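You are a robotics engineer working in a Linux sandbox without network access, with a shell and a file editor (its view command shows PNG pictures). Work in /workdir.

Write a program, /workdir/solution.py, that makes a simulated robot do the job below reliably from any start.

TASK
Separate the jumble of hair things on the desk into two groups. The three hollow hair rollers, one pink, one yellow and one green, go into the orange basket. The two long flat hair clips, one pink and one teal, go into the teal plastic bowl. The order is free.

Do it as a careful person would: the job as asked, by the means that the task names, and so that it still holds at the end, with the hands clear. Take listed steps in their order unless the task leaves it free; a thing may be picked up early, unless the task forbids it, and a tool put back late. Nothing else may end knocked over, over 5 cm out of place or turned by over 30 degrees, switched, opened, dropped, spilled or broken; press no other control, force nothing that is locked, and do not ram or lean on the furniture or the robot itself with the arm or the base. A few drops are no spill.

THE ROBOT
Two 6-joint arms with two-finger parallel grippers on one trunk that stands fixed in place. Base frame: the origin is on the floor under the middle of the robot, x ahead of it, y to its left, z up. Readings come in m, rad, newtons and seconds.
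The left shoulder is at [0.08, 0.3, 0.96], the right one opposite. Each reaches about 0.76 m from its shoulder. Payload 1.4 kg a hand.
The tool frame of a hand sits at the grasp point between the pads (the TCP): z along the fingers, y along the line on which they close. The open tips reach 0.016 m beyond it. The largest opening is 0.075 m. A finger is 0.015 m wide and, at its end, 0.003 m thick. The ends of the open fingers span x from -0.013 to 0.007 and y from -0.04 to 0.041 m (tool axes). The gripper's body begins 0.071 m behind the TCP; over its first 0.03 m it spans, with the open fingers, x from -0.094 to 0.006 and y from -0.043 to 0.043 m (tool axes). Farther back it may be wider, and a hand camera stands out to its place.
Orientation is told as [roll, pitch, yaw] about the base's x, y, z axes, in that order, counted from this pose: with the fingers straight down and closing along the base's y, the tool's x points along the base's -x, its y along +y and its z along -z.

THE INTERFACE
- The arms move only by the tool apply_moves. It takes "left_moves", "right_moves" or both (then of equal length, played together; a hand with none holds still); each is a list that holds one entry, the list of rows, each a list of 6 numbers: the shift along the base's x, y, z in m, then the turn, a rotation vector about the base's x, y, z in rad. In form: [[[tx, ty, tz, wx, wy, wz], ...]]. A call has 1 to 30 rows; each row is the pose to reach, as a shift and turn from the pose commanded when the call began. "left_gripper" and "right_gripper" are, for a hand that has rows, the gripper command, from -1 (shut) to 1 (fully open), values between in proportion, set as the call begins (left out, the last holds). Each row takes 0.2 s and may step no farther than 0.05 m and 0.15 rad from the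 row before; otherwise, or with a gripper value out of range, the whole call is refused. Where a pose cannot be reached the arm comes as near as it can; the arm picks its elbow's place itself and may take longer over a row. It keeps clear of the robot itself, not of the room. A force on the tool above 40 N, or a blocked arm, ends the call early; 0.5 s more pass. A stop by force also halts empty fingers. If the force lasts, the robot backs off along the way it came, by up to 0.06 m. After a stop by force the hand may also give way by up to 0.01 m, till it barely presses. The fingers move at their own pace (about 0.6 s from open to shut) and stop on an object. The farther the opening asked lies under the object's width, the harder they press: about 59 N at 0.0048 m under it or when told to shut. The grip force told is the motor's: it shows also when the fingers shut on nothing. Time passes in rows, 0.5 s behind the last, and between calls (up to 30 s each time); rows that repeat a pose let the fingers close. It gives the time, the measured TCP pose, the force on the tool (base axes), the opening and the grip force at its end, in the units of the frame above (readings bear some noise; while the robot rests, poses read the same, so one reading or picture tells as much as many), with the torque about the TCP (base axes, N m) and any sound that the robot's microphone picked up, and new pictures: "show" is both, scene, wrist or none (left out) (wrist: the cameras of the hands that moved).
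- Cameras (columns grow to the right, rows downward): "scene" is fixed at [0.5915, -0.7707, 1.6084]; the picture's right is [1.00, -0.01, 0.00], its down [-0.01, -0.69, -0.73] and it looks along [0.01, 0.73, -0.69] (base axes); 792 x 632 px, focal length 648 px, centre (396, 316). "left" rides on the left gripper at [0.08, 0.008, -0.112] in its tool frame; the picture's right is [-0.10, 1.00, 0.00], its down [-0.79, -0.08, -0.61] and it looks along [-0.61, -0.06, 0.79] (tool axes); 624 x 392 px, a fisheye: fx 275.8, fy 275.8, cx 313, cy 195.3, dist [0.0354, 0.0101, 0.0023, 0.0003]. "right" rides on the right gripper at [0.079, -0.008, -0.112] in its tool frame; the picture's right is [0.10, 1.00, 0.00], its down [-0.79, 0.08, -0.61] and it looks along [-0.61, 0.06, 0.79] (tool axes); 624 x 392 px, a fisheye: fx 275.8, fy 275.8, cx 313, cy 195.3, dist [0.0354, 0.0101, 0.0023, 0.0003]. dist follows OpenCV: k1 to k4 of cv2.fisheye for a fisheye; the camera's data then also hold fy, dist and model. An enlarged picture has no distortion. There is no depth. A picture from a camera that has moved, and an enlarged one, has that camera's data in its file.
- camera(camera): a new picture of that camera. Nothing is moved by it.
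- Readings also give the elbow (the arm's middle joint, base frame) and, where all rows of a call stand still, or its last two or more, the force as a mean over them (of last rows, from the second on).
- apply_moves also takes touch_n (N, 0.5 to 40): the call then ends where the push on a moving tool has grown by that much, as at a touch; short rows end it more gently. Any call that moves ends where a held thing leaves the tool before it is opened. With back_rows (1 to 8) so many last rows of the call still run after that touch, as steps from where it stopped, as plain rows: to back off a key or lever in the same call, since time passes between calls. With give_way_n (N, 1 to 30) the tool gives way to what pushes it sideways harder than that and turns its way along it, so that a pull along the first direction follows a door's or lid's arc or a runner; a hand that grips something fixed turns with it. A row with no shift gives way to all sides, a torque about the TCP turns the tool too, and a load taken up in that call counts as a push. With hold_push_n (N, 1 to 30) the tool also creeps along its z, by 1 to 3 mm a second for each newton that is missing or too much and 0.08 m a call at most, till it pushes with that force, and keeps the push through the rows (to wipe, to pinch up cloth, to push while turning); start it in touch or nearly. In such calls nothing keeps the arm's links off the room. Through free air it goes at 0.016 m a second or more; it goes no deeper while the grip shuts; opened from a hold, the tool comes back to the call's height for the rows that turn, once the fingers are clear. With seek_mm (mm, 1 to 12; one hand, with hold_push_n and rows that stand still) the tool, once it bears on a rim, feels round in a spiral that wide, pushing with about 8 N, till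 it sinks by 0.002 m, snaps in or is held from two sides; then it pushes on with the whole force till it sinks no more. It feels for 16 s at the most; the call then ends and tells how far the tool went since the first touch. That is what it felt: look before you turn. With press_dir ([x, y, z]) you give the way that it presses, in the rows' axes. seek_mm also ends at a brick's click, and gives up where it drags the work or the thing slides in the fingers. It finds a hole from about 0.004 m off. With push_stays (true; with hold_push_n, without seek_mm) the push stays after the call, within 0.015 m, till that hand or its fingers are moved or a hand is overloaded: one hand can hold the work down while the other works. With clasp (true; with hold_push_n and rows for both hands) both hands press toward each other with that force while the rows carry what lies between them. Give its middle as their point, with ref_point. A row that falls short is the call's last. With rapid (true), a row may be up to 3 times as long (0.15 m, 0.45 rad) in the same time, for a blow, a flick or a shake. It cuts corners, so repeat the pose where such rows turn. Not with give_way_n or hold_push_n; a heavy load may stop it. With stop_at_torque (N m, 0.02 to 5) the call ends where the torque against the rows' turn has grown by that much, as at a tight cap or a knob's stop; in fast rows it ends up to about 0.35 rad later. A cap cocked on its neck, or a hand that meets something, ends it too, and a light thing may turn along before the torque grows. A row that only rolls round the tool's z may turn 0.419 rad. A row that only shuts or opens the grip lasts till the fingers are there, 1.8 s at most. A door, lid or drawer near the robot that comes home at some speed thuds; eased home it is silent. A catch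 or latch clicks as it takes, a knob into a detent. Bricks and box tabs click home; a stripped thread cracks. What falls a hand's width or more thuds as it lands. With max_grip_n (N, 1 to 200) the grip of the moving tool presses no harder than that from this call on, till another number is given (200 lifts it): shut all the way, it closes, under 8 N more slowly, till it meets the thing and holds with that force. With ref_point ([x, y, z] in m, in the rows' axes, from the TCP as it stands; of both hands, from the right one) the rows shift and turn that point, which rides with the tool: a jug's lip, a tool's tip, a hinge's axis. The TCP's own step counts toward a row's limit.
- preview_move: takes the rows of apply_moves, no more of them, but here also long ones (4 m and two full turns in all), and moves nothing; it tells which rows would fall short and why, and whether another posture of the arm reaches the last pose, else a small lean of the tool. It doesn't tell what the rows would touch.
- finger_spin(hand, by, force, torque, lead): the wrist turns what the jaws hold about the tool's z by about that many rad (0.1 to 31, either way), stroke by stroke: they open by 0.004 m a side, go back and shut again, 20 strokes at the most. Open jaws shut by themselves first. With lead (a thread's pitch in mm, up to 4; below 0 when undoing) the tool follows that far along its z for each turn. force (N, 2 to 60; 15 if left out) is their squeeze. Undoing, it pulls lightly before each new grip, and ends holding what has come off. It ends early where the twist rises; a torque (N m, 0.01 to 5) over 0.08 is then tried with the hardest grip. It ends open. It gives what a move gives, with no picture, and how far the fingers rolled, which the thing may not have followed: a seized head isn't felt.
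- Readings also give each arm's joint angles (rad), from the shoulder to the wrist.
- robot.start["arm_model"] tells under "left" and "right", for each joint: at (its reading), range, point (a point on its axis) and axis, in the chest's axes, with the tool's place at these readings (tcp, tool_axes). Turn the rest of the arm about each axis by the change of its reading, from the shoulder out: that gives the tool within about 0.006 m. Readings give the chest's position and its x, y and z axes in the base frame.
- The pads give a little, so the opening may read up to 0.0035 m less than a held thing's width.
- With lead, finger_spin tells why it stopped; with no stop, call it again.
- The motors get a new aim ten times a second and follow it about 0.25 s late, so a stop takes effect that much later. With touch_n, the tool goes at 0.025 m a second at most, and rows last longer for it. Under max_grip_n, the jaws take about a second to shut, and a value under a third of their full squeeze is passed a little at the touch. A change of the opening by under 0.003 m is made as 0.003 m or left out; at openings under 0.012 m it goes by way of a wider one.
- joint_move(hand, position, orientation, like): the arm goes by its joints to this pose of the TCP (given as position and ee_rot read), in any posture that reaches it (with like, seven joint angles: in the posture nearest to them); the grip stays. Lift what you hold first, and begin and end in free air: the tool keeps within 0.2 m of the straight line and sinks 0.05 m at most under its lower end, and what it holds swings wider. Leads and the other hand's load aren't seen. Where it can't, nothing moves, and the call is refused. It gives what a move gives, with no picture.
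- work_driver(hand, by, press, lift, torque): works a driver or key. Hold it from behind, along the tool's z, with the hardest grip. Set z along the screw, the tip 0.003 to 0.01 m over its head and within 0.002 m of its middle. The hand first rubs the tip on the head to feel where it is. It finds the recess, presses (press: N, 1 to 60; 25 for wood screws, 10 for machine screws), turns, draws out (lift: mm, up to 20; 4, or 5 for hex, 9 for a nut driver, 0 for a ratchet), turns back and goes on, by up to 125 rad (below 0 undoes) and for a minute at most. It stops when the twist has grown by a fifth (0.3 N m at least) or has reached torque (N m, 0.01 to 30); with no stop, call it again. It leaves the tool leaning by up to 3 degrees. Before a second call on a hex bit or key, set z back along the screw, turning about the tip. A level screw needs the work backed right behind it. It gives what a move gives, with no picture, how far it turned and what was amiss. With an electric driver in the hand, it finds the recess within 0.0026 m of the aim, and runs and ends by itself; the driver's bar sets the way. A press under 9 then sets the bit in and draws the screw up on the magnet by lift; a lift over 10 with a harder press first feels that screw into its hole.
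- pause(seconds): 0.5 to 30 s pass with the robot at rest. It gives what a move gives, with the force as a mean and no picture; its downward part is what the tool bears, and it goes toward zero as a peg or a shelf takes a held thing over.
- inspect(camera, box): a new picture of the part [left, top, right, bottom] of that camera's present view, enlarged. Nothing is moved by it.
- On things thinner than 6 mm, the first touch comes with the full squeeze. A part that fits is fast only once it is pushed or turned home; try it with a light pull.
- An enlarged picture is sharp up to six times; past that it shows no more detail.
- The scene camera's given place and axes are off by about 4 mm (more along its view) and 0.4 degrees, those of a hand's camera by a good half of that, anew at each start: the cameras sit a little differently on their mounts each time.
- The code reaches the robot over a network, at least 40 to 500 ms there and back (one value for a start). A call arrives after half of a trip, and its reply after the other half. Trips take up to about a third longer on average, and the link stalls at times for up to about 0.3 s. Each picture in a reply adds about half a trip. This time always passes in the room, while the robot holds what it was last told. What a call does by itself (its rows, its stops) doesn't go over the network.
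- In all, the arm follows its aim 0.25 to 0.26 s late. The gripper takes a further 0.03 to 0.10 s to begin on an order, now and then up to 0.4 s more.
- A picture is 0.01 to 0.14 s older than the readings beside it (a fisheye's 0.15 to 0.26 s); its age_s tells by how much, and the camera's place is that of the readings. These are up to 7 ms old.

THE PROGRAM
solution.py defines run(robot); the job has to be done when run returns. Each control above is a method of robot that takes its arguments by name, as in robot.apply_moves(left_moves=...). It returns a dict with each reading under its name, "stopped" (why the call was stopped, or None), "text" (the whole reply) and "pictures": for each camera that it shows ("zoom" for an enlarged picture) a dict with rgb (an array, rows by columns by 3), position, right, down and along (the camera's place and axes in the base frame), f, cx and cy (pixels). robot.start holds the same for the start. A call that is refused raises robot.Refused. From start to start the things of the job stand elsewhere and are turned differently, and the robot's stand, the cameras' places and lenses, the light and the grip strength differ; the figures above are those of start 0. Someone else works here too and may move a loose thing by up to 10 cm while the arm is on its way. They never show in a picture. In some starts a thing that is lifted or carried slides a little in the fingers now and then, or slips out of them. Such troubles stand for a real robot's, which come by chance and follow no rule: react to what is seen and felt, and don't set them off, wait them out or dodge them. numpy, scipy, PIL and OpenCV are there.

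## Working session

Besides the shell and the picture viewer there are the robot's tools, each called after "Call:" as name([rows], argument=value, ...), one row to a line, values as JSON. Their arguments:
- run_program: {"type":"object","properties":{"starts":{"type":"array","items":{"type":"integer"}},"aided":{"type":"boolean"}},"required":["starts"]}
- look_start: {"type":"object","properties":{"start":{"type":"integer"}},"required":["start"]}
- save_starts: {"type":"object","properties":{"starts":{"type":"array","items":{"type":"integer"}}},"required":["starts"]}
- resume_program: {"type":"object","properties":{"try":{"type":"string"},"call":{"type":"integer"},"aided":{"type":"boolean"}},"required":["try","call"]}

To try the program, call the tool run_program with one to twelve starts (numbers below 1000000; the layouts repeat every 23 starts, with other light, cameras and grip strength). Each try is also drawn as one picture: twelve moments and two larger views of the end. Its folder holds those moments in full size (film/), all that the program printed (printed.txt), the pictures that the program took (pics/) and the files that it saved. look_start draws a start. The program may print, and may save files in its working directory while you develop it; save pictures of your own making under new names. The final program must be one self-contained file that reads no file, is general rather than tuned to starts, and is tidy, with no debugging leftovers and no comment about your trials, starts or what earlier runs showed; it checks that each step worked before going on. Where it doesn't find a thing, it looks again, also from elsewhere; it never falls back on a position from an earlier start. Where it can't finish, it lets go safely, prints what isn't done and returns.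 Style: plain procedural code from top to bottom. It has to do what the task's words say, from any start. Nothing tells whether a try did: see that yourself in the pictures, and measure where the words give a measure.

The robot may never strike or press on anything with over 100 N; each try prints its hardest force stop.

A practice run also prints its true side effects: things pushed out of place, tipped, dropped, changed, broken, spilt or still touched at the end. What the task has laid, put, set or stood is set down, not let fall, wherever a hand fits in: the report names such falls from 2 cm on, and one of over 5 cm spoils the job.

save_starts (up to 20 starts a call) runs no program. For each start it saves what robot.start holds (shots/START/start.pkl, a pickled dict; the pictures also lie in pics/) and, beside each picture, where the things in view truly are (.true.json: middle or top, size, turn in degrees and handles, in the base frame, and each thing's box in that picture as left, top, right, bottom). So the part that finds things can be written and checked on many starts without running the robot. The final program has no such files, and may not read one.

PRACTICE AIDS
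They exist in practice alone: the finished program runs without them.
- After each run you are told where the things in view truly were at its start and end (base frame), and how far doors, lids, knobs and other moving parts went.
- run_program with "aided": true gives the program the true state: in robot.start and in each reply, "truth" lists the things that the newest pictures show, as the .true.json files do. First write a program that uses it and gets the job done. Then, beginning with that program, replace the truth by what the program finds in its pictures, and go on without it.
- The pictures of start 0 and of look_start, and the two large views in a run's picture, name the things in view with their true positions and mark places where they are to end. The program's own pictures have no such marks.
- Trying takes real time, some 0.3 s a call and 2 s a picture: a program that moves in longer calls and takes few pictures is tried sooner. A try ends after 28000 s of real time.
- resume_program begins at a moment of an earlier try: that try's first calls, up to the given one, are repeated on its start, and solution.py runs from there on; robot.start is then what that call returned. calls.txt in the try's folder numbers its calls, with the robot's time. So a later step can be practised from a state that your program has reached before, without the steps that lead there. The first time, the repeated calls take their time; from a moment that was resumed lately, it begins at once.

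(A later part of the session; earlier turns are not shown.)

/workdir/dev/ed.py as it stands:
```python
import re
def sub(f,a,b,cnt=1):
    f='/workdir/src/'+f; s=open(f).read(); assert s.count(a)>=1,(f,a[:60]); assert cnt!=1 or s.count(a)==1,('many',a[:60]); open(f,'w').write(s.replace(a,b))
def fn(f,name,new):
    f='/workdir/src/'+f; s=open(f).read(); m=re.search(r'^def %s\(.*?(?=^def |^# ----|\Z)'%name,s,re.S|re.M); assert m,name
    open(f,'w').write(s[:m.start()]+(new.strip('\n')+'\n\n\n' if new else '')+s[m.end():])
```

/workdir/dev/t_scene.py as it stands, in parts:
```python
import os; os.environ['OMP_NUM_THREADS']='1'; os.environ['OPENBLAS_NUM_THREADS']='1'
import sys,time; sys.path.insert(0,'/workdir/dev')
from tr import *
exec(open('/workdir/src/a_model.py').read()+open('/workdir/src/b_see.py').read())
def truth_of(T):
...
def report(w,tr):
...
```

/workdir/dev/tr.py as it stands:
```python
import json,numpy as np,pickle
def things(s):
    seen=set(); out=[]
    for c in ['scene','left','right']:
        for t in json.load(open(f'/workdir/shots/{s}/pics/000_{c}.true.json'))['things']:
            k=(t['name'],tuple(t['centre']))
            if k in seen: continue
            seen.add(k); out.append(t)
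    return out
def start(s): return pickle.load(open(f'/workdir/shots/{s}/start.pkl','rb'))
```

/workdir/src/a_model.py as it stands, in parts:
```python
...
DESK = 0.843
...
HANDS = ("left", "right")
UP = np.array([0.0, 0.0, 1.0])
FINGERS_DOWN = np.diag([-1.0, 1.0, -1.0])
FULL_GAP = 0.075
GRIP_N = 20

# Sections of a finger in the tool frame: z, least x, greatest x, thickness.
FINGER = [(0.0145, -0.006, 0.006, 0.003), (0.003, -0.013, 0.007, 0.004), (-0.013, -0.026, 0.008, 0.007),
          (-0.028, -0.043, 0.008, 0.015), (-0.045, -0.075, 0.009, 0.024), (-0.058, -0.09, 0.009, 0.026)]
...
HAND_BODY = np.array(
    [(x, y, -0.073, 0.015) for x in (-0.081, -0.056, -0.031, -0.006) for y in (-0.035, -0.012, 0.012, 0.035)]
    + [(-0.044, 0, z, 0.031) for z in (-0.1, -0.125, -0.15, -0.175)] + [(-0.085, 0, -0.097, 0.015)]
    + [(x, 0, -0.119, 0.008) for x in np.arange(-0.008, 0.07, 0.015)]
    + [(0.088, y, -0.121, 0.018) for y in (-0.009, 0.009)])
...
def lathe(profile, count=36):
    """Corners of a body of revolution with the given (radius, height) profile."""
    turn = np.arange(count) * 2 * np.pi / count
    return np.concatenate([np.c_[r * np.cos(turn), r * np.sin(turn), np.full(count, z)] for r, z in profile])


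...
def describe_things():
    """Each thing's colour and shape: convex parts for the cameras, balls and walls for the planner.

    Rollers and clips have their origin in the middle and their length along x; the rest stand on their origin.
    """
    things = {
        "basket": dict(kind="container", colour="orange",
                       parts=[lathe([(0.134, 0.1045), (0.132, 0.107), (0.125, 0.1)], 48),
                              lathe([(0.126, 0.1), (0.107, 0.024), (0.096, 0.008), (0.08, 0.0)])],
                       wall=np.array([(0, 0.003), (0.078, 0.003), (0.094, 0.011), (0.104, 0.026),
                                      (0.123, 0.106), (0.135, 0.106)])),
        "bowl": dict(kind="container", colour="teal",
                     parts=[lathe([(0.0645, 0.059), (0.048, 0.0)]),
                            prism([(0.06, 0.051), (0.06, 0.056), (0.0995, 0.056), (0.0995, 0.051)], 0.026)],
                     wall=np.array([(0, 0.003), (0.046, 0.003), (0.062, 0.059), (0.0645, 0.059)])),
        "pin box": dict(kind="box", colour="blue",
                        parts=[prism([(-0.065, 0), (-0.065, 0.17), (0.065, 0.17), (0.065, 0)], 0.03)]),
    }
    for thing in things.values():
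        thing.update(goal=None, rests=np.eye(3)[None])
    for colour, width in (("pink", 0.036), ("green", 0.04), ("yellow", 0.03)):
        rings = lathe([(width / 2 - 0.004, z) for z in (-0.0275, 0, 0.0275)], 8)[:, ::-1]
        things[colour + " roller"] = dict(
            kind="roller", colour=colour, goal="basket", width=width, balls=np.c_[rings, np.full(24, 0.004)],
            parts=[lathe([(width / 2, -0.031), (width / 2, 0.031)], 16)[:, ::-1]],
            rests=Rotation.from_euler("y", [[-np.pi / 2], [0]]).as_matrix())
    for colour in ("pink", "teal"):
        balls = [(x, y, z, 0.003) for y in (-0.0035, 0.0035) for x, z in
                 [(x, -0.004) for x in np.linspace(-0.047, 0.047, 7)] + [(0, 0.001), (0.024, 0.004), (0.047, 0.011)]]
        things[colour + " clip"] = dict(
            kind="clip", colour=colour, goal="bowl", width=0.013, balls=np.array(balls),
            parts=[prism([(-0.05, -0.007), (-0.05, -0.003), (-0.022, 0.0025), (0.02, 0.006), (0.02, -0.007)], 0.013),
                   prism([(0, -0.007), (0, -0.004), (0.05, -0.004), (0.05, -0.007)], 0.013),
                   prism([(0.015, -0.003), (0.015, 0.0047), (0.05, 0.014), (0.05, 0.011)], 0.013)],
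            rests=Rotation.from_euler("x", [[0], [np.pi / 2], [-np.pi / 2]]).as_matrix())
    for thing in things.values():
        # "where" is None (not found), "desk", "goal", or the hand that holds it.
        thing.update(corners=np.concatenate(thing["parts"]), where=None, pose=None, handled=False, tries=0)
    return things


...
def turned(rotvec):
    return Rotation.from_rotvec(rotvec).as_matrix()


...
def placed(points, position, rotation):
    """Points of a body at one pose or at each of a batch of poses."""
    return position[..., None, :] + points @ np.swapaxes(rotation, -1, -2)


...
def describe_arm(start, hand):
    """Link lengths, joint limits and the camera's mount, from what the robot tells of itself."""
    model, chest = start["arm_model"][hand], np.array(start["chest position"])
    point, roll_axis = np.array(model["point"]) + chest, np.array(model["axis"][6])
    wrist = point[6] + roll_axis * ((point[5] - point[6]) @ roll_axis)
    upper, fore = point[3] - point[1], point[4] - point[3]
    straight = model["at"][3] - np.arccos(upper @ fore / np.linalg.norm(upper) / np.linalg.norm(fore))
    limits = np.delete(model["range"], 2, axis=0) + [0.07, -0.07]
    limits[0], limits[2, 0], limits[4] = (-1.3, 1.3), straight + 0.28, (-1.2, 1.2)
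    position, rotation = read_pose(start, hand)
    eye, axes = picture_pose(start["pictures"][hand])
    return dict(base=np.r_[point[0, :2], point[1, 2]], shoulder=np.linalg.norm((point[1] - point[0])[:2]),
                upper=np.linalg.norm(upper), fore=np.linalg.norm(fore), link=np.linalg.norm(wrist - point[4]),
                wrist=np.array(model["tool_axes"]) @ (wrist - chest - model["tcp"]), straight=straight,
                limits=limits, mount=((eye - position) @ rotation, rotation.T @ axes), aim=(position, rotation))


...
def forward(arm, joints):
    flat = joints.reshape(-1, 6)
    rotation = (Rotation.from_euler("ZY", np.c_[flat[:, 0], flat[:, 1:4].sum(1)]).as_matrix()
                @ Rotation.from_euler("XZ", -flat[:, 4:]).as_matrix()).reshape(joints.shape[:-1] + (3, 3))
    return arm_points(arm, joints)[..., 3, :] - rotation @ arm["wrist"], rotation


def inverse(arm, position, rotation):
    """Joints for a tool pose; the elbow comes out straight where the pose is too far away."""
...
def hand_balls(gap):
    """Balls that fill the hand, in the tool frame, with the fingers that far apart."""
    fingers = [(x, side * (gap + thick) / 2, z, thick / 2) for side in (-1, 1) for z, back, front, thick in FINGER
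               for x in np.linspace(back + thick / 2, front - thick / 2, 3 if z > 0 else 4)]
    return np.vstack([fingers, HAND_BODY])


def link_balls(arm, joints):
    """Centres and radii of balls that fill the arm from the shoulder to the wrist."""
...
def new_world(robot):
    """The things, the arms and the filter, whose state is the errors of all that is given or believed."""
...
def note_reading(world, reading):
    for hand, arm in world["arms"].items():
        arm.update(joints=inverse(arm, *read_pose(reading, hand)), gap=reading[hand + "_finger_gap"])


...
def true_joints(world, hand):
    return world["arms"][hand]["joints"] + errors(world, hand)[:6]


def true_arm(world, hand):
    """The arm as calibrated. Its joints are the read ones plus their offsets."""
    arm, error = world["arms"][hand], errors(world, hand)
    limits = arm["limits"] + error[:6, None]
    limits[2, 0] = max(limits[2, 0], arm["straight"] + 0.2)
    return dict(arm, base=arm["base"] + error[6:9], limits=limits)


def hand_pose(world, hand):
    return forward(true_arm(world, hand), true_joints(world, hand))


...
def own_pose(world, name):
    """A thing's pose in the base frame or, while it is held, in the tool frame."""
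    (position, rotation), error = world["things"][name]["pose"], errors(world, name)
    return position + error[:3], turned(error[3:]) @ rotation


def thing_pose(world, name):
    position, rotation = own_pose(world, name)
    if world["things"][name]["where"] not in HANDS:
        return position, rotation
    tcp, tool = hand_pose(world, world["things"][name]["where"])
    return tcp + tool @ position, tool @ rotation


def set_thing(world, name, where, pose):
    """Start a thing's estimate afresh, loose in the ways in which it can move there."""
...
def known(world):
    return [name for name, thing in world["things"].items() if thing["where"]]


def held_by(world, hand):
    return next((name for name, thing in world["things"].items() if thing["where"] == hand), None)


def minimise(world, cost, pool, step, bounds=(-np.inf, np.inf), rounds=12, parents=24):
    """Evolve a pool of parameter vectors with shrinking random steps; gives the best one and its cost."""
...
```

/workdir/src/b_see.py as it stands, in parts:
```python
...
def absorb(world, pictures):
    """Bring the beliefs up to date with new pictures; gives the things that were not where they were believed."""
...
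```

View /workdir/start0/pics/000_scene.png

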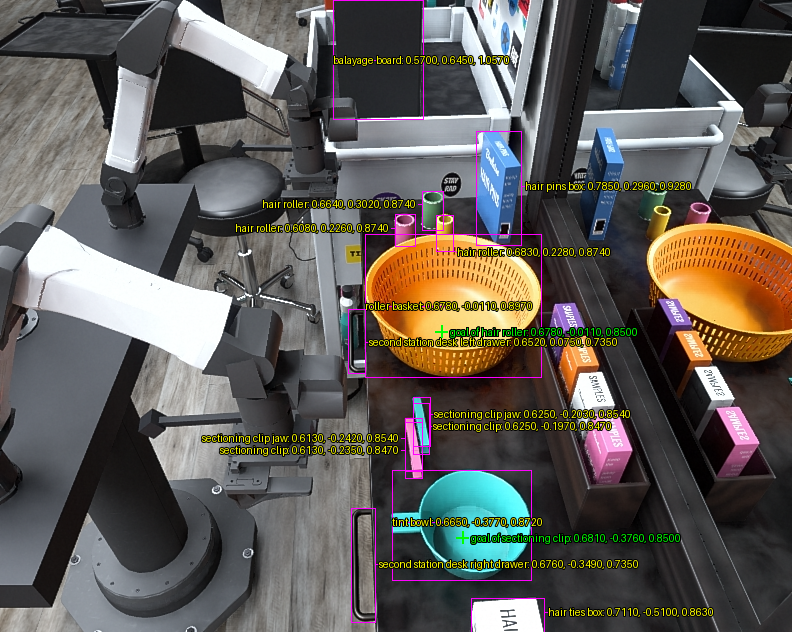

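```bash
cd /workdir && ls runs/005_start0 runs/005_start0/pics runs/004_start1/pics | head -80; cat runs/005_start0/calls.txt; python3 -c "
import pickle
s,l=pickle.load(open('runs/005_start0/log.pkl','rb'))
r=l[0][1]
for k,v in r.items():
    if k not in('pictures',): print(k,':',str(v)[:700])
print(r['pictures']['right'].keys())
"
```

```text
runs/004_start1/pics:
000_left.json
000_left.png
000_right.json
000_right.png
000_scene.json
000_scene.png
002_left.json
002_left.png
004_left.json
004_left.png
005_left.json
005_left.png
007_left.json
007_left.png
009_left.json
009_left.png
010_left.json
010_left.png
012_left.json
012_left.png
013_left.json
013_left.png
015_left.json
015_left.png
019_right.json
019_right.png
020_right.json
020_right.png
022_right.json
022_right.png
024_right.json
024_right.png
025_right.json
025_right.png
027_right.json
027_right.png
028_right.json
028_right.png
029_right.json
029_right.png

runs/005_start0:
calls.txt
film
film.png
log.pkl
pics
printed.txt
solution.py
z.pkl

runs/005_start0/pics:
000_left.json
000_left.png
000_right.json
000_right.png
000_scene.json
000_scene.png
001_right.json
001_right.png
002_zoom.json
002_zoom.png
003_zoom.json
003_zoom.png
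004_right.json
004_right.png
006_left.json
006_left.png
007_left.json
007_left.png
009_zoom.json
009_zoom.png
010_left.json
010_left.png
1 3.4 s apply_moves
2 3.6 s inspect
3 3.8 s inspect
4 7.1 s apply_moves
5 10.2 s apply_moves
6 12.8 s apply_moves
7 13.0 s inspect
8 17.5 s apply_moves
stopped : None
text : t: 3.4
left_position: [0.3937, 0.2994, 0.8889]
left_ee_rot: [0.007, 0.014, -0.01]
left_ft_force: [0.0, 0.7, 0.2]
left_moment: [0.02, -0.04, 0.0]
left_finger_gap: 0.0749
left_gripper_force: 0.1
left_joint angles: [0.005, 0.463, 0.0, 1.62, 1.073, 1.578, -0.005]
left_elbow: [0.198, 0.2991, 1.196]
right_position: [0.5228, -0.2364, 0.904]
right_ee_rot: [-0.007, -0.768, 0.012]
right_ft_force: [4.0, 0.3, -0.3]
right_moment: [0.02, 0.07, 0.06]
right_finger_gap: 0.0749
right_gripper_force: 0.0
right_joint angles: [0.168, 0.319, 0.0, 1.913, 0.148, 1.686, 0.112]
right_elbow: [0.1609, -0.2831, 1.2112]
right joints allow a turn about the tool's z of: [1.92, -2.269]
chest position: [0.0002, 0.0001, 0.96]

t : 3.4
left_position : [0.3937, 0.2994, 0.8889]
left_ee_rot : [0.007, 0.014, -0.01]
left_ft_force : [0.0, 0.7, 0.2]
left_moment : [0.02, -0.04, 0.0]
left_finger_gap : 0.0749
left_gripper_force : 0.1
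left_joint angles : [0.005, 0.463, 0.0, 1.62, 1.073, 1.578, -0.005]
left_elbow : [0.198, 0.2991, 1.196]
right_position : [0.5228, -0.2364, 0.904]
right_ee_rot : [-0.007, -0.768, 0.012]
right_ft_force : [4.0, 0.3, -0.3]
right_moment : [0.02, 0.07, 0.06]
right_finger_gap : 0.0749
right_gripper_force : 0.0
right_joint angles : [0.168, 0.319, 0.0, 1.913, 0.148, 1.686, 0.112]
right_elbow : [0.1609, -0.2831, 1.2112]
right joints allow a turn about the tool's z of : [1.92, -2.269]
chest position : [0.0002, 0.0001, 0.96]
chest axes : [[1.0, 0.0, 0.0], [0.0, 1.0, 0.0], [0.0, 0.0, 1.0]]
truth : [{'name': 'hair roller', 'centre': [0.608, 0.226, 0.874], 'size': [0.036, 0.036, 0.063], 'yaw': -90.0, 'tilt': 0, 'foot_top_z': [0.843, 0.906]}, {'name': 'roller basket', 'centre': [0.678, -0.011, 0.897], 'size': [0.27, 0.263, 0.107], 'yaw': -87.0, 'tilt': 0, 'foot_top_z': [0.843, 0.95]}, {'name': 'hair roller', 'centre': [0.664, 0.302, 0.874], 'size': [0.04, 0.04, 0.063], 'yaw': 70.0, 'tilt': 0, 'foot_top_z': [0.843, 0.906]}, {'name': 'hair roller', 'centre': [0.683, 0.228, 0.874], 'size': [0.03, 0.03, 0.063], 'yaw': 99.0, 'tilt': 0, 'foot_top_z': [0.843, 0.906]}, {'name': 'sectioning clip', 'centre': [0.613, -0.235, 0.847], 'size': [0.1, 0.013, 0.009], 'yaw': -84.0, 'tilt': 0, 'foot_top_z'
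dict_keys(['position', 'right', 'down', 'along', 'f', 'cx', 'cy', 'fy', 'dist', 'model', 'age_s', 'rgb'])
```

```bash
cd /workdir && cat > dev/t_log.py <<'EOF'
from t_scene import *
for d in sys.argv[1:]:
    s,l=pickle.load(open(f'/workdir/runs/{d}/log.pkl','rb'))
    class Rb: start=s
    tr=truth_of(things(int(d.split('start')[1])))
    w=new_world(Rb); t=time.time(); absorb(w,{'scene':s['pictures']['scene']})
    print(d,'%.1fs'%(time.time()-t),report(w,tr))
    for h,r,p,R in l:
        if 'left_position' not in r: continue
        note_reading(w,r)
        if not r.get('pictures'): continue
        t=time.time(); ch=absorb(w,r['pictures'])
        print(h[0],np.round(p,2),'%.1fs'%(time.time()-t),report(w,tr),ch)
EOF
cd dev && python3 t_log.py 004_start0 004_start1 004_start2 005_start0
```

```text
004_start0 1.2s bab:12,-0,0 bob:7,4,0/-1 pib:13,-3,-0/-1 pir:14,29,-13 LYING grr:15,23,-11 LYING yellow roller:NONE pic:10,4,-0/-0 tec:10,4,-0/-1
l [0.53 0.24 1.03] 1.2s bab:11,3,0 bob:7,7,-0/-1 pib:15,-1,-0/-1 pir:16,1,-0 grr:16,0,-0 yer:49,-6,-16 LYING pic:11,6,0/-1 tec:11,7,0/-1 ['pink roller', 'green roller', 'yellow roller']
l [0.58 0.24 1.  ] 0.8s bab:10,4,0 bob:8,8,-0/-1 pib:15,-1,-0/-1 pir:15,-0,0 grr:15,-1,-0 yer:51,-6,-15 LYING pic:11,7,0/-1 tec:11,7,0/-1 []
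l [0.63 0.19 1.  ] 0.6s bab:11,4,0 bob:8,8,-0/-1 pib:15,-2,-0/-1 pir:14,-0,0 grr:15,-1,-1 yer:15,-2,-0 pic:11,7,0/-1 tec:11,7,0/-1 ['yellow roller']
l [0.63 0.24 1.  ] 0.5s bab:11,5,0 bob:8,8,-0/-1 pib:15,-2,-0/-1 pir:13,-0,0 grr:15,-0,-1 yer:15,-2,-0 pic:11,7,0/-1 tec:11,7,0/-1 []
l [0.63 0.04 1.03] 0.6s bab:10,2,-0 bob:8,7,-0/-1 pib:15,-1,-1/-1 pir:14,2,0 grr:15,1,-0 yer:14,-1,0 pic:11,6,0/-1 tec:11,7,0/-1 []
l [0.63 0.04 1.03] 0.4s bab:12,3,-0 bob:7,8,-0/-1 pib:15,-1,-1/-1 pir:14,2,0 grr:15,1,-0 yer:15,-0,0 pic:11,5,0/-1 tec:11,7,0/-1 []
l [0.62 0.04 1.03] 0.3s bab:11,2,0 bob:7,6,-0/-1 pib:15,-3,-1/-1 pir:14,-1,0 grr:15,-1,-0 yer:15,-2,0 pic:10,3,0/-1 tec:11,5,0/-1 ['basket']
l [0.53 0.09 1.05] 1.1s bab:9,2,0 bob:8,5,-0/-1 pib:16,-2,-1/-0 pir:14,0,0 grr:15,-1,-0 yer:15,-1,-0 pic:11,3,0/-1 tec:11,2,0/0 []
l [0.53 0.24 1.03] 1.1s bab:8,3,0 bob:8,4,-0/-0 pib:16,-1,-1/-1 pir:14,0,0 grr:16,-0,-1 yer:15,-1,-0 pic:10,3,0/-1 tec:11,1,0/1 []
r [ 0.48 -0.26  1.03] 1.1s bab:9,-0,-0 bob:6,6,0/-2 pib:15,-2,-1/-1 pir:14,0,0 grr:15,-0,-0 yer:15,-2,-0 pic:10,3,0/-0 tec:12,2,0/0 []
r [ 0.55 -0.26  0.97] 1.0s bab:9,-1,-1 bob:5,4,0/-4 pib:15,-1,-1/-1 pir:15,1,1 grr:15,0,-0 yer:15,-1,-0 pic:10,3,0/-0 tec:11,2,0/-0 []
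r [ 0.6  -0.26  1.  ] 0.7s bab:8,-1,-1 bob:5,5,0/-3 pib:15,-1,-1/-1 pir:14,1,1 grr:15,0,-0 yer:15,-1,-0 pic:10,3,0/-0 tec:11,3,0/-1 []
r [ 0.6  -0.29  0.93] 0.5s bab:8,-1,-1 bob:5,4,0/-3 pib:15,-1,-1/-1 pir:14,1,1 grr:15,0,-0 yer:15,-1,-0 pic:10,3,0/-0 tec:11,3,0/-1 []
r [ 0.6  -0.26  1.  ] 0.6s bab:9,-2,-1 bob:10,2,-0/0 pib:15,-2,-1/-1 pir:14,1,1 grr:15,-1,-0 yer:15,-2,-0 pic:11,2,0/-0 tec:13,-2,-0/186 ['bowl', 'teal clip']
r [ 0.6  -0.26  0.92] 0.6s bab:8,-2,-1 bob:14,-17,0/-12 pib:15,-2,-1/-1 pir:14,1,1 grr:15,-0,-0 yer:15,-2,-0 pic:11,3,0/-1 tec:11,3,-0/1 ['bowl', 'teal clip']
r [ 0.6  -0.11  1.05] 0.8s bab:10,0,-1 bob:14,-17,0/-12 pib:15,-1,-1/-1 pir:14,1,1 grr:14,-0,-0 yer:15,-2,-0 pic:10,1,0/-0 tec:11,1,-0/2 []
r [ 0.48 -0.26  1.03] 1.1s bab:10,-3,-1 bob:8,-1,-0/-3 pib:14,-3,-1/-0 pir:14,1,1 grr:14,0,-0 yer:14,-2,0 pic:11,-0,0/-0 tec:12,-0,-0/1 []
004_start1 1.3s bab:4,-0,0 bob:3,3,0/-1 pin box:? pir:4,-5,-0 grr:4,-4,-0 yer:4,-4,-0 pic:4,3,-0/1 teal clip:NONE
l [0.46 0.24 1.03] 1.1s bab:1,0,-0 bob:2,4,0/-1 pin box:? pir:4,-5,0 grr:3,-4,-0 yer:3,-4,-0 pic:4,2,0/1 tec:6,-3,-0/1 ['teal clip']
l [0.51 0.24 1.  ] 0.8s bab:1,1,-0 bob:3,4,0/-1 pin box:? pir:3,-5,0 grr:3,-4,-0 yer:3,-4,-0 pic:5,2,0/1 tec:6,-3,-0/1 []
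l [0.56 0.19 1.  ] 0.5s bab:1,2,0 bob:2,5,-0/-1 pin box:? pir:3,-5,0 grr:3,-4,-0 yer:4,-4,-0 pic:4,2,0/1 tec:5,-3,-0/1 []
l [0.56 0.24 1.  ] 0.5s bab:0,3,0 bob:2,5,-0/-1 pin box:? pir:2,-5,0 grr:3,-4,-0 yer:5,-3,-0 pic:4,3,0/1 tec:5,-2,-0/1 []
l [0.56 0.04 1.03] 0.6s bab:0,-2,-0 bob:1,4,0/-1 pin box:? pir:3,-3,0 grr:3,-3,-0 yer:4,-2,-0 pic:3,2,0/1 tec:4,-3,-0/1 []
l [0.56 0.04 1.03] 1.1s bab:1,1,-0 bob:1,3,0/-1 pin box:? pir:3,-3,0 grr:3,-3,0 yer:4,-2,-0 pic:-16,-79,0/180 tec:4,-3,-0/1 ['pink clip']
l [0.55 0.04 1.03] 0.3s bab:1,2,-0 bob:1,3,0/-1 pin box:? pir:3,-3,0 grr:3,-3,0 yer:4,-2,-0 pic:-16,-79,0/180 tec:4,-3,-0/1 []
l [0.46 0.09 1.05] 1.1s bab:25,77,1 bob:1,4,0/-1 pin box:? pir:2,-3,0 grr:2,-2,-0 yer:4,-3,-0 pic:1,-5,-0/1 tec:1,-6,-0/1 ['basket', 'pink clip']
l [0.46 0.24 1.03] 1.1s bab:25,80,1 bob:-0,2,0/-0 pin box:? pir:2,-4,0 grr:2,-4,0 yer:4,-4,-0 pic:2,-5,-0/1 tec:2,-5,-0/1 []
r [ 0.41 -0.26  1.03] 1.0s bab:27,79,0 bob:1,-3,0/1 pin box:? pir:2,-3,1 grr:2,-3,0 yer:4,-3,-0 pic:2,-3,0/1 tec:3,-4,0/1 []
r [ 0.48 -0.26  0.97] 1.0s bab:27,78,-0 bob:-1,-4,0/2 pin box:? pir:2,-2,1 grr:3,-2,0 yer:4,-3,-0 pic:2,-4,-0/1 tec:3,-4,-0/0 []
r [ 0.53 -0.26  1.  ] 0.5s bab:27,78,-0 bob:0,-4,0/2 pin box:? pir:1,-2,1 grr:3,-2,0 yer:4,-3,-0 pic:1,-3,-0/1 tec:1,-4,0/-0 []
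r [ 0.53 -0.29  0.93] 0.6s bab:27,78,-0 bob:0,-7,0/187 pin box:? pir:1,-2,1 grr:3,-2,0 yer:4,-3,-0 pic:1,-4,-0/1 tec:2,-4,-0/-0 ['bowl']
r [ 0.53 -0.26  1.  ] 0.6s bab:27,78,-0 bob:-1,-3,0/0 pin box:? pir:1,-2,1 grr:3,-2,0 yer:4,-3,-0 pic:1,-9,0/181 tec:2,-4,-0/-0 ['bowl', 'pink clip']
r [ 0.53 -0.26  0.92] 0.6s bab:27,78,-0 bob:-1,-2,0/0 pin box:? pir:1,-2,1 grr:3,-2,0 yer:4,-3,-0 pic:1,-3,-0/0 tec:1,-3,-0/0 ['pink clip']
r [ 0.53 -0.11  1.05] 0.8s bab:27,77,-0 bob:-0,-2,0/0 pin box:? pir:1,-2,1 grr:2,-2,0 yer:4,-3,-0 pic:0,-2,-0/181 tec:1,-3,-0/2 ['pink clip']
r [ 0.41 -0.26  1.03] 1.1s bab:26,76,0 bob:-0,-3,0/0 pin box:? pir:1,-2,1 grr:3,-0,0 yer:4,-3,-0 pic:2,-4,-0/2 tec:3,-4,-0/1 ['pink clip']
004_start2 1.2s bab:7,-9,0 bob:5,-10,-0/177 pib:4,-8,-0/0 pir:5,-11,0 green roller:NONE yer:5,-11,-0 pink clip:NONE teal clip:NONE
l [0.44 0.23 1.03] 1.1s bab:3,-7,-0 bob:5,-5,0/176 pib:3,-9,-0/-0 pir:5,-10,0 grr:5,-10,-0 yer:4,-9,-0 pic:8,-9,-0/2 teal clip:NONE ['green roller', 'pink clip']
l [0.49 0.23 1.  ] 0.8s bab:3,-7,-0 bob:6,-5,0/176 pib:3,-9,-0/0 pir:5,-10,0 grr:4,-10,0 yer:4,-9,-0 pic:8,-9,-0/2 teal clip:NONE []
l [0.54 0.18 1.  ] 0.4s bab:3,-4,0 bob:5,-2,0/176 pib:3,-9,-0/0 pir:4,-10,0 grr:4,-10,-0 yer:4,-9,-0 pic:7,-7,-0/2 teal clip:NONE []
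l [0.54 0.23 1.  ] 0.5s bab:3,-5,0 bob:4,-3,0/176 pib:5,-9,-1/0 pir:6,-10,0 grr:5,-9,-0 yer:3,-9,-0 pic:7,-7,-0/2 teal clip:NONE []
l [0.54 0.03 1.03] 0.7s bab:3,-8,0 bob:4,-4,0/176 pib:3,-9,-1/-0 pir:5,-9,0 grr:5,-8,-0 yer:3,-8,-0 pic:6,-8,-0/2 teal clip:NONE []
l [0.54 0.03 1.03] 0.7s bab:3,-7,0 bob:3,-4,0/177 pib:3,-9,-1/-0 pir:5,-9,0 grr:4,-8,-0 yer:3,-8,-0 pic:6,-8,-0/2 teal clip:NONE []
l [0.53 0.03 1.03] 0.2s bab:4,-7,0 bob:3,-4,0/177 pib:3,-9,-1/-0 pir:5,-9,0 grr:4,-8,-0 yer:3,-8,-0 pic:6,-8,-0/2 teal clip:NONE []
l [0.44 0.08 1.05] 0.9s bab:3,-6,0 bob:3,-3,0/177 pib:4,-8,-1/-0 pir:5,-9,1 grr:5,-9,-0 yer:2,-8,-0 pic:6,-8,-0/2 teal clip:NONE []
l [0.44 0.23 1.03] 1.0s bab:2,-6,1 bob:4,-4,0/177 pib:3,-8,-1/-0 pir:5,-9,1 grr:4,-9,-0 yer:4,-8,-0 pic:6,-9,-0/2 teal clip:NONE []
r [ 0.39 -0.27  1.03] 1.1s bab:3,-8,0 bob:6,-4,0/1 pib:4,-8,-1/-0 pir:6,-9,1 grr:5,-8,0 yer:8,2,-0 pic:7,-5,0/2 tec:8,-5,-0/-0 ['bowl', 'yellow roller', 'teal clip']
r [ 0.46 -0.27  0.97] 1.0s bab:3,-9,-0 bob:6,-6,0/1 pib:5,-8,-1/-1 pir:6,-9,0 grr:5,-7,0 yer:9,4,-0 pic:7,-6,0/2 tec:9,-6,-0/-1 []
r [ 0.51 -0.27  1.  ] 0.6s bab:3,-9,-0 bob:7,-5,0/1 pib:5,-8,-1/-1 pir:6,-9,0 grr:5,-7,0 yer:8,4,-0 pic:7,-6,0/1 tec:7,-5,0/-0 []
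r [ 0.51 -0.3   0.93] 0.7s bab:3,-9,-0 bob:7,-6,0/1 pib:4,-8,-1/-1 pir:6,-9,0 grr:5,-7,0 yer:8,4,-0 pic:7,-6,0/1 tec:7,-5,-0/-0 []
r [ 0.51 -0.27  1.  ] 0.6s bab:4,-8,0 bob:7,-7,0/1 pib:4,-8,-1/-1 pir:6,-9,0 grr:5,-7,0 yer:8,4,-0 pic:6,-7,0/1 tec:7,-11,-0/184 ['teal clip']
r [ 0.51 -0.27  0.92] 0.5s bab:5,-8,0 bob:6,-10,-0/14 pib:4,-8,-1/-1 pir:6,-9,0 grr:5,-7,0 yer:8,4,-0 pic:7,-8,0/1 tec:7,-13,-0/184 ['bowl']
r [ 0.51 -0.12  1.05] 0.6s bab:4,-9,0 bob:7,-9,-0/13 pib:4,-8,-1/-1 pir:5,-9,0 grr:5,-7,0 yer:8,4,-0 pic:6,-8,0/1 tec:7,-9,-0/4 ['teal clip']
r [ 0.39 -0.27  1.03] 1.0s bab:3,-11,0 bob:7,-8,-0/1 pib:4,-8,-1/-0 pir:5,-9,0 grr:5,-5,0 yer:7,3,-0 pic:7,-9,0/2 tec:8,-9,-0/3 []
005_start0 1.1s bab:12,-0,0 bob:7,4,0/-1 pib:13,-3,-0/-1 pir:14,29,-13 LYING grr:15,23,-11 LYING yellow roller:NONE pic:10,4,-0/-0 tec:10,4,-0/-1
r [ 0.52 -0.24  0.91] 1.0s bab:12,1,-0 bob:6,4,-0/-2 pib:13,-2,-0/-2 pir:13,30,-13 LYING grr:14,25,-11 LYING yellow roller:NONE pic:10,3,0/-0 tec:11,3,1/-1 []
r [ 0.4 -0.3  1. ] 1.0s bab:13,5,-0 bob:14,3,-0/-8 pib:14,0,-0/-1 pir:21,16,-0 grr:16,27,-11 LYING yer:36,35,-16 LYING pic:14,4,0/0 tec:15,4,1/-1 ['basket', 'bowl', 'pink roller', 'yellow roller']
l [0.35 0.2  0.95] 0.9s bab:49,-0,0 bob:15,3,-0/-4 pib:17,6,-0/-0 pir:16,6,1 grr:28,8,-1 yer:35,33,-16 LYING pic:15,4,0/0 tec:16,4,1/-1 ['basket', 'green roller']
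l [0.48 0.07 0.96] 0.9s bab:37,9,0 bob:15,3,0/-3 pib:19,5,-0/-0 pir:21,8,0 grr:24,10,-0 yer:33,26,-16 LYING pic:16,3,0/0 tec:17,3,1/0 []
l [0.42 0.3  1.05] 1.1s bab:15,9,1 bob:16,4,0/-3 pib:22,5,-0/-1 pir:22,7,0 grr:23,8,-1 yer:24,6,-0 pic:17,4,0/0 tec:19,4,1/0 ['yellow roller']
```

```bash
cd /workdir && cat > src/c_plan.py <<'EOF'
# ---------------------------------------------------------------- planning

def beyond(excess):
    """Signed distance from a block, given how far points lie beyond it along each of its axes."""
    return np.sqrt(sum(np.maximum(e, 0) ** 2 for e in excess)) + np.minimum(np.maximum.reduce(excess), 0)


def distance_to(thing, points):
    """Distance of points, in a thing's own frame, from its surface."""
    x, y, z = points.T
    if thing["kind"] == "roller":
        return beyond([np.abs(x) - 0.0315, np.hypot(y, z) - thing["width"] / 2])
    distances = [beyond(list(np.maximum(block.min(0) - points, points - block.max(0)).T)) for block in thing["blocks"]]
    if thing["kind"] == "container":
        radius = np.hypot(x, y)
        for (r0, z0), (out, up) in zip(thing["wall"], np.diff(thing["wall"], axis=0)):
            share = np.clip(((radius - r0) * out + (z - z0) * up) / (out ** 2 + up ** 2), 0, 1)
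            distances.append(np.sqrt((radius - r0 - share * out) ** 2 + (z - z0 - share * up) ** 2) - 0.002)
    return np.minimum.reduce(distances)


def obstacles_for(world, hand, skip=None):
    """Shape, pose and leeway of what the hand has to keep off. What is already put away may be brushed."""
    other = HANDS[1 - HANDS.index(hand)]
    block = np.array([[-0.1, -0.05, -0.25], [0.11, 0.05, 0.016]])
    found = [(dict(kind="box", blocks=[block], corners=block), hand_pose(world, other), 0)]
    for name in known(world):
        thing = world["things"][name]
        if name != skip and thing["where"] != hand:
            found.append((thing, thing_pose(world, name), 0.004 if thing["where"] == "goal" else 0))
    return found


def clearance(obstacles, centres, radii):
    points = centres.reshape(-1, 3)
    room, square = points[:, 2] - DESK + 0.005, np.einsum("ij,ij->i", points, points)
    for thing, (position, rotation), leeway in obstacles:
        span = np.linalg.norm(thing["corners"], axis=1).max() + 0.06
        near = np.flatnonzero(square - 2 * points @ position < span ** 2 - position @ position)
        room[near] = np.minimum(room[near], distance_to(thing, (points[near] - position) @ rotation) + leeway)
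    return room.reshape(centres.shape[:-1]) - radii


def risk(obstacles, balls, pose, doubt):
    """About 1 where balls at that pose touch something; it fades with the room they have, measured in doubts."""
    room = clearance(obstacles, placed(balls[:, :3], *pose), balls[:, 3])
    depth = -room / (doubt + 0.025 * np.linalg.norm(balls[:, :3], axis=1))
    each = np.exp(np.minimum(depth, 0)) + 2 * np.maximum(depth, 0)
    return each.max(-1) + 0.05 * each.sum(-1)


def strain(arm, joints):
    """Cost of joints that are beyond their limits, or near the stretched arm."""
    over = np.maximum(arm["limits"][:, 0] - joints, joints - arm["limits"][:, 1])
    return 25 * np.maximum(over, 0).sum(-1) + 3 * np.maximum(over + 0.3, 0)[..., 2] ** 2


def approach_cost(world, hand, obstacles, gap, tcp, tool, back):
    """Cost of coming straight to tool poses, with the fingers that far apart, from an offset behind them."""
    arm = true_arm(world, hand)
    positions = tcp[:, None] + np.array([0, 0.2, 0.5, 1])[:, None] * back[:, None]
    rotations = np.repeat(tool[:, None], 4, axis=1)
    joints = inverse(arm, positions[:, ::3], rotations[:, ::3])
    short = np.linalg.norm(forward(arm, joints)[0] - positions[:, ::3], axis=-1)
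    links = np.exp(-clearance(obstacles, *link_balls(arm, joints[:, 0])).min(-1) / 0.01)
    return ((strain(arm, joints) + 200 * short).max(1) + links + joints[:, 0, 4:] ** 2 @ [0.15, 0.02]
            + risk(obstacles, hand_balls(gap), (positions, rotations), 0.002).max(1)
            + 15 * trespass(world, placed(HAND_BODY[:, :3], tcp, tool)))


def trespass(world, points):
    """How far low points stray from the area that the things and the robot span, to where unknown things may be."""
    spanned = [placed(world["things"][name]["corners"], *thing_pose(world, name)) for name in known(world)]
    spanned = np.vstack(spanned + [arm["base"] for arm in world["arms"].values()])
    sides = lathe([(1, 0)], 24)
    outside = (points @ sides.T - (spanned @ sides.T).max(0)).max(-1) - 0.02
    return np.maximum(np.minimum(outside, DESK + 0.2 - points[..., 2]), 0).max(-1)


def tool_and_back(guess, distance):
    """The tool's rotation for (heading, lean of the closing line, pitch, steepness), and the offset it comes from."""
    tool = Rotation.from_euler("ZXY", guess[:, :3] * [1, 1, -1]).as_matrix() @ FINGERS_DOWN
    back = guess[:, 3:4] * UP - (1 - guess[:, 3:4]) * tool[..., 2]
    return tool, distance * back / np.linalg.norm(back, axis=1, keepdims=True)


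def grasp_poses(world, name, gap, guess):
    """Tool poses for a grip across a thing; the last parameters tell where along it, and how deep in the fingers."""
    position, rotation = thing_pose(world, name)
    axis, guess = rotation[:, 0], guess.copy()
    if abs(axis[2]) < 0.7:
        facing = np.arctan2(axis[1], axis[0])
        guess[:, 0] = facing + np.pi * np.round((guess[:, 0] - facing) / np.pi)
    tool, back = tool_and_back(guess, 0.06)
    tcp = position + guess[:, 4:5] * axis + 0.002 * tool[..., 0] + guess[:, 5:6] * tool[..., 2]
    tips = np.array([(x, side * (gap / 2 + 0.002), z) for side in (-1, 1)
                     for x, z in ((0.005, 0.016), (-0.005, 0.016), (-0.013, 0.003))])
    too_low = np.maximum(DESK + 0.0012 - placed(tips, tcp, tool)[..., 2].min(1), 0)
    return tcp + back * (too_low / back[:, 2])[:, None], tool, back


def plan_grasp(world, hand, name):
    """Cost, opening and parameters of the best grip on a thing with that hand."""
    thing, (position, rotation) = world["things"][name], thing_pose(world, name)
    everything, others = obstacles_for(world, hand), obstacles_for(world, hand, skip=name)
    # Lean, pitch, steepness, place along the thing, depth: least, greatest, best, and the miss that costs 1.
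    if rotation[2, 0] > 0.7:
        ranges = [(-0.3, 0.3, 0, 0.25), (-0.3, 1.3, 0.6, 0.9), (0.25, 1, 0.6, 2),
                  (0, 0.023, 0.012, 0.02), (-0.008, 0.006, 0.003, 0.014)]
    elif thing["kind"] == "roller":
        ranges = [(-1.1, 1.1, 0, 2), (-0.5, 1, 0.2, 1.2), (0.25, 1, 0.5, 2),
                  (-0.02, 0.02, 0, 0.025), (-0.008, 0.004, 0.001, 0.014)]
    else:
        ranges = [(-0.7, 0.7, 0, 0.45), (-0.5, 1, 0.05, 0.9), (0.25, 1, 0.5, 2),
                  (-0.032, 0.036, 0.012, 0.03), (0, 0, 0, 1)]
    least, greatest, best, miss = np.array([(-np.pi, np.pi, 0, 20)] + ranges).T

    def cost(guess, gap):
        tcp, tool, back = grasp_poses(world, name, gap, guess)
        return (approach_cost(world, hand, everything, gap, tcp, tool, back) + (((guess - best) / miss) ** 2).sum(1)
                + risk(others, thing["balls"], (position + LIFT * back, rotation), 0.002))

    plans = []
    for gap in thing["width"] + np.array([0.016, 0.03] if thing["kind"] == "roller" else [0.014, 0.02]):
        pool = world["random"].uniform(least, greatest, (500, 6))
        guess, value = minimise(world, lambda g: cost(g, gap), pool, (greatest - least) / 10, (least, greatest))
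        plans.append((value, gap, guess))
    return min(plans, key=lambda plan: plan[0])


def release_poses(world, name, guess):
    """Tool poses that hold a thing just clear of its container; the last parameters are its place in there."""
    thing, (position, rotation) = world["things"][name], own_pose(world, name)
    tool, back = tool_and_back(guess, 0.05)
    corners = placed(thing["corners"], np.c_[guess[:, 4:], np.zeros(len(guess))], tool @ rotation)
    floor = np.interp(np.hypot(corners[..., 0], corners[..., 1]) + 0.001, *world["things"][thing["goal"]]["wall"].T)
    middle = np.c_[thing_pose(world, thing["goal"])[0][:2] + guess[:, 4:], DESK + (floor - corners[..., 2]).max(1)]
    return middle + 0.002 * UP - tool @ position, tool, back


def plan_release(world, hand, name, near=None):
    """Cost and parameters of the best way to set a held thing into its container, if wanted near an earlier one."""
    thing, obstacles, (position, rotation) = world["things"][name], obstacles_for(world, hand), own_pose(world, name)
    others = obstacles_for(world, hand, skip=thing["goal"])
    span = world["things"][thing["goal"]]["wall"][1, 0] - 0.012
    least, greatest = np.array([(-np.pi, np.pi), (-1.1, 1.1), (-0.6, 1.2), (0.2, 1), (-span, span), (-span, span)]).T

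    def cost(guess):
        tcp, tool, back = release_poses(world, name, guess)
        middle, axes = tcp + tool @ position, tool @ rotation
        fall = middle[:, 2] - DESK - thing["width"] / 2
        if thing["kind"] == "roller":
            tilt = np.arccos(np.minimum(np.abs(axes[:, 2, 0]), 1))
            fall -= (0.0315 - thing["width"] / 2) * np.exp(-(tilt / 0.3) ** 4)
        return (40 * fall + 0.5 * risk(others, thing["balls"], (middle + 0.003 * UP, axes), 0.003)
                + approach_cost(world, hand, obstacles, world["arms"][hand]["gap"] + LET_GO, tcp, tool, back))

    pool = world["random"].uniform(least, greatest, (3000, 6)) if near is None else near[None]
    step = (greatest - least) / (10 if near is None else 150)
    guess, value = minimise(world, cost, pool, step, (least, greatest), rounds=20 if near is None else 6)
    return value, guess


def plan_path(world, hand, end, gap):
    """Joints along a curve from where the arm is to the given ones that keeps off everything, and its worst risk."""
    arm, start, obstacles = true_arm(world, hand), true_joints(world, hand), obstacles_for(world, hand)
    balls, name = hand_balls(gap), held_by(world, hand)
    if name:
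        load = world["things"][name]["balls"]
        balls = np.vstack([balls, np.c_[placed(load[:, :3], *own_pose(world, name)), load[:, 3]]])

    def curve(bends, count):
        t = np.linspace(0, 1, count)[:, None]
        return start + t * (end - start) + 3 * t * (1 - t) * ((1 - t) * bends[..., None, :6] + t * bends[..., None, 6:])

    def cost(bends):
        joints = curve(bends, 22)
        pose = forward(arm, joints)
        danger = risk(obstacles, balls, pose, 0.008) + strain(arm, joints)
        danger += np.exp(-clearance(obstacles, *link_balls(arm, joints)).min(-1) / 0.012)
        length = np.linalg.norm(np.diff(pose[0], axis=1), axis=-1).sum(1)
        return danger[:, 1:-1].max(1) + 3 * danger.mean(1) + 1.5 * length + 0.05 * (bends ** 2).sum(1)

    pool = world["random"].normal(size=(100, 12)) * world["random"].uniform(0, 0.25, (100, 1))
    pool[:, [1, 7]] -= world["random"].uniform(0, 0.5, (100, 2))
    path = curve(minimise(world, cost, pool, 0.12, rounds=14, parents=6)[0], 80)
    return path, risk(obstacles, balls, forward(arm, path[6:-6]), 0.002).max()


EOF
python3 - <<'EOF'
import sys; sys.path.insert(0,'/workdir/dev')
from ed import *
sub('a_model.py','GRIP_N = 20\n','''GRIP_N = 20
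LET_GO = 0.014  # how much wider the fingers open to release a thing
LIFT = 0.6  # the share of the way of approach that a gripped thing is first lifted along
''')
sub('a_model.py',', aim=(position, rotation))',')')
sub('a_model.py','''    for thing in things.values():
        thing.update(goal=None, rests=np.eye(3)[None])
''','''    for thing in things.values():
        thing.update(goal=None, rests=np.eye(3)[None])
''')
sub('a_model.py','''        thing.update(corners=np.concatenate(thing["parts"]), where=None, pose=None, handled=False, tries=0)
''','''        thing.update(corners=np.concatenate(thing["parts"]), blocks=[p for p in thing["parts"] if len(p) <= 10],
                     where=None, pose=None, handled=False, tries=0)
''')
EOF
cat > dev/t_plan.py <<'EOF'
from t_scene import *
exec(open('/workdir/src/c_plan.py').read())
def truth_world(s):
    class Rb: start=start(s)
    w=new_world(Rb); tr=truth_of(things(s))
    b,a=tr['basket']
    for n,(c,a) in tr.items():
        t=w['things'][n]; set_thing(w,n,'desk',(c,Rotation.from_euler('z',a).as_matrix()@t['rests'][0]))
    for h,sg in(('left',1),('right',-1)):
        w['arms'][h]['joints']=inverse(w['arms'][h],np.array([0.45,0.27*sg,1.07]),turned([0,-0.44,0])@FINGERS_DOWN)
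    return w
def minclear(w,h,gap,pose,skip=None):
    b=hand_balls(gap); c=clearance(obstacles_for(w,h,skip),placed(b[:,:3],*pose),b[:,3]).reshape(-1,len(b)).min(0)
    n=len(b)-len(HAND_BODY); return '%.0f/%.0f'%(c[:n].min()*1000,c[n:].min()*1000)
if __name__=='__main__':
  for s in map(int,sys.argv[1:]):
    w=truth_world(s); print('==',s,np.round(thing_pose(w,'basket')[0][:2],2))
    for kind,h in(('roller','left'),('clip','right')):
        while True:
            todo=[n for n,t in w['things'].items() if t['kind']==kind and t['where']=='desk' and w['things'][t['goal']]['where']]
            if not todo: break
            t0=time.time(); P=[(plan_grasp(w,h,n),n) for n in todo]; (v,gap,g),n=min(P,key=lambda x:x[0][0]); t1=time.time()
            arm=w['arms'][h]; tcp,tool,back=[x[0] for x in grasp_poses(w,n,gap,g[None])]
            path,r=plan_path(w,h,inverse(arm,tcp+back,tool),gap); t2=time.time()
            o='%-7s G%.2f %s a%.0f d%.0f gap%.0f c%s P%s'%(n[:2]+n[-5:],v,np.degrees(g[:3]).round().astype(int),g[4]*1e3,g[5]*1e3,gap*1e3,minclear(w,h,gap,(tcp,tool),n),minclear(w,h,gap,forward(arm,path)))
            p,R=thing_pose(w,n); set_thing(w,n,h,((p-tcp)@tool,tool.T@R)); arm['gap']=w['things'][n]['width']; arm['joints']=inverse(arm,tcp+LIFT*back,tool)
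            v,g=plan_release(w,h,n); t3=time.time(); tcp,tool,back=[x[0] for x in release_poses(w,n,g[None])]
            path,r=plan_path(w,h,inverse(arm,tcp+back,tool),arm['gap'])
            arm['joints']=inverse(arm,tcp,tool); p,R=thing_pose(w,n)
            o+=' | P%s r%.2f top%.0f R%.2f %s xy%s z%.0f el%.0f c%s bend%.2f'%(minclear(w,h,arm['gap'],forward(arm,path)),r,(forward(arm,path)[0][:,2].max()-DESK)*1e3,v,np.degrees(g[:3]).round().astype(int),(g[4:]*1e3).round().astype(int),(p[2]-DESK)*1e3,np.degrees(np.arcsin(R[2,0])),minclear(w,h,arm['gap']+LET_GO,(tcp,tool)),arm['joints'][2]-arm['straight'])
            set_thing(w,n,'goal',(p,R)); arm['joints']=inverse(arm,tcp+back,tool)
            print(o,'t%.1f %.1f %.1f'%((t1-t0)/len(todo),t2-t1,t3-t2) if len(sys.argv)<4 else '')
EOF
cd dev && python3 t_plan.py 0 1
```

```text
== 0 [ 0.68 -0.01]
pioller G0.01 [-6  0 35] a12 d3 gap66 c29/76 P26/134 | P21/28 r0.00 top189 R0.89 [-25  -2  44] xy[-43  17] z39 el80 c10/4 bend0.39 t0.3 0.1 0.4
groller G0.02 [-2  0 38] a12 d3 gap70 c18/60 P16/28 | P21/20 r0.00 top193 R1.72 [  3 -32  46] xy[-41 -63] z55 el57 c6/7 bend0.52 t0.2 0.1 0.4
yeoller G0.04 [-7  0 43] a12 d3 gap60 c29/56 P10/20 | P20/14 r0.00 top192 R1.99 [-77  44  35] xy[37 66] z54 el46 c5/6 bend0.47 t0.2 0.1 0.4
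pi clip G0.82 [ 93 -16  15] a24 d0 gap33 c6/36 P44/130 | P29/59 r0.00 top136 R1.43 [-19  -4  48] xy[ 34 -18] z41 el-33 c11/13 bend0.75 t0.4 0.1 0.3
te clip G0.67 [-25  17  -1] a12 d0 gap33 c6/18 P35/59 | P38/65 r0.00 top171 R1.37 [-46  20  33] xy[-7  1] z38 el32 c12/29 bend0.55 t0.3 0.1 0.4
== 1 [ 0.61 -0.01]
pioller G0.01 [-4  0 34] a12 d3 gap66 c28/77 P26/135 | P22/36 r0.00 top194 R0.31 [-39   0  33] xy[-39  36] z37 el88 c14/11 bend0.60 t0.2 0.1 0.4
groller G0.01 [-4  0 34] a12 d3 gap70 c28/78 P18/36 | P23/30 r0.00 top200 R0.57 [ 1 -9 36] xy[-48 -26] z39 el80 c7/8 bend0.53 t0.2 0.1 0.4
yeoller G0.04 [-5  1 43] a12 d3 gap60 c29/56 P16/30 | P22/24 r0.00 top192 R1.06 [-69  16  38] xy[20 59] z39 el74 c5/5 bend0.53 t0.2 0.1 0.4
pi clip G0.49 [11 -1  7] a29 d0 gap33 c6/24 P30/79 | P17/56 r0.00 top162 R1.00 [-6 -1 17] xy[ 1 -1] z29 el-10 c7/30 bend0.67 t0.4 0.1 0.3
te clip G0.29 [-21   5   1] a9 d0 gap33 c6/12 P14/79 | P38/48 r0.00 top196 R1.35 [ 7  9 34] xy[ 7 26] z39 el33 c9/41 bend0.94 t0.4 0.1 0.4
```

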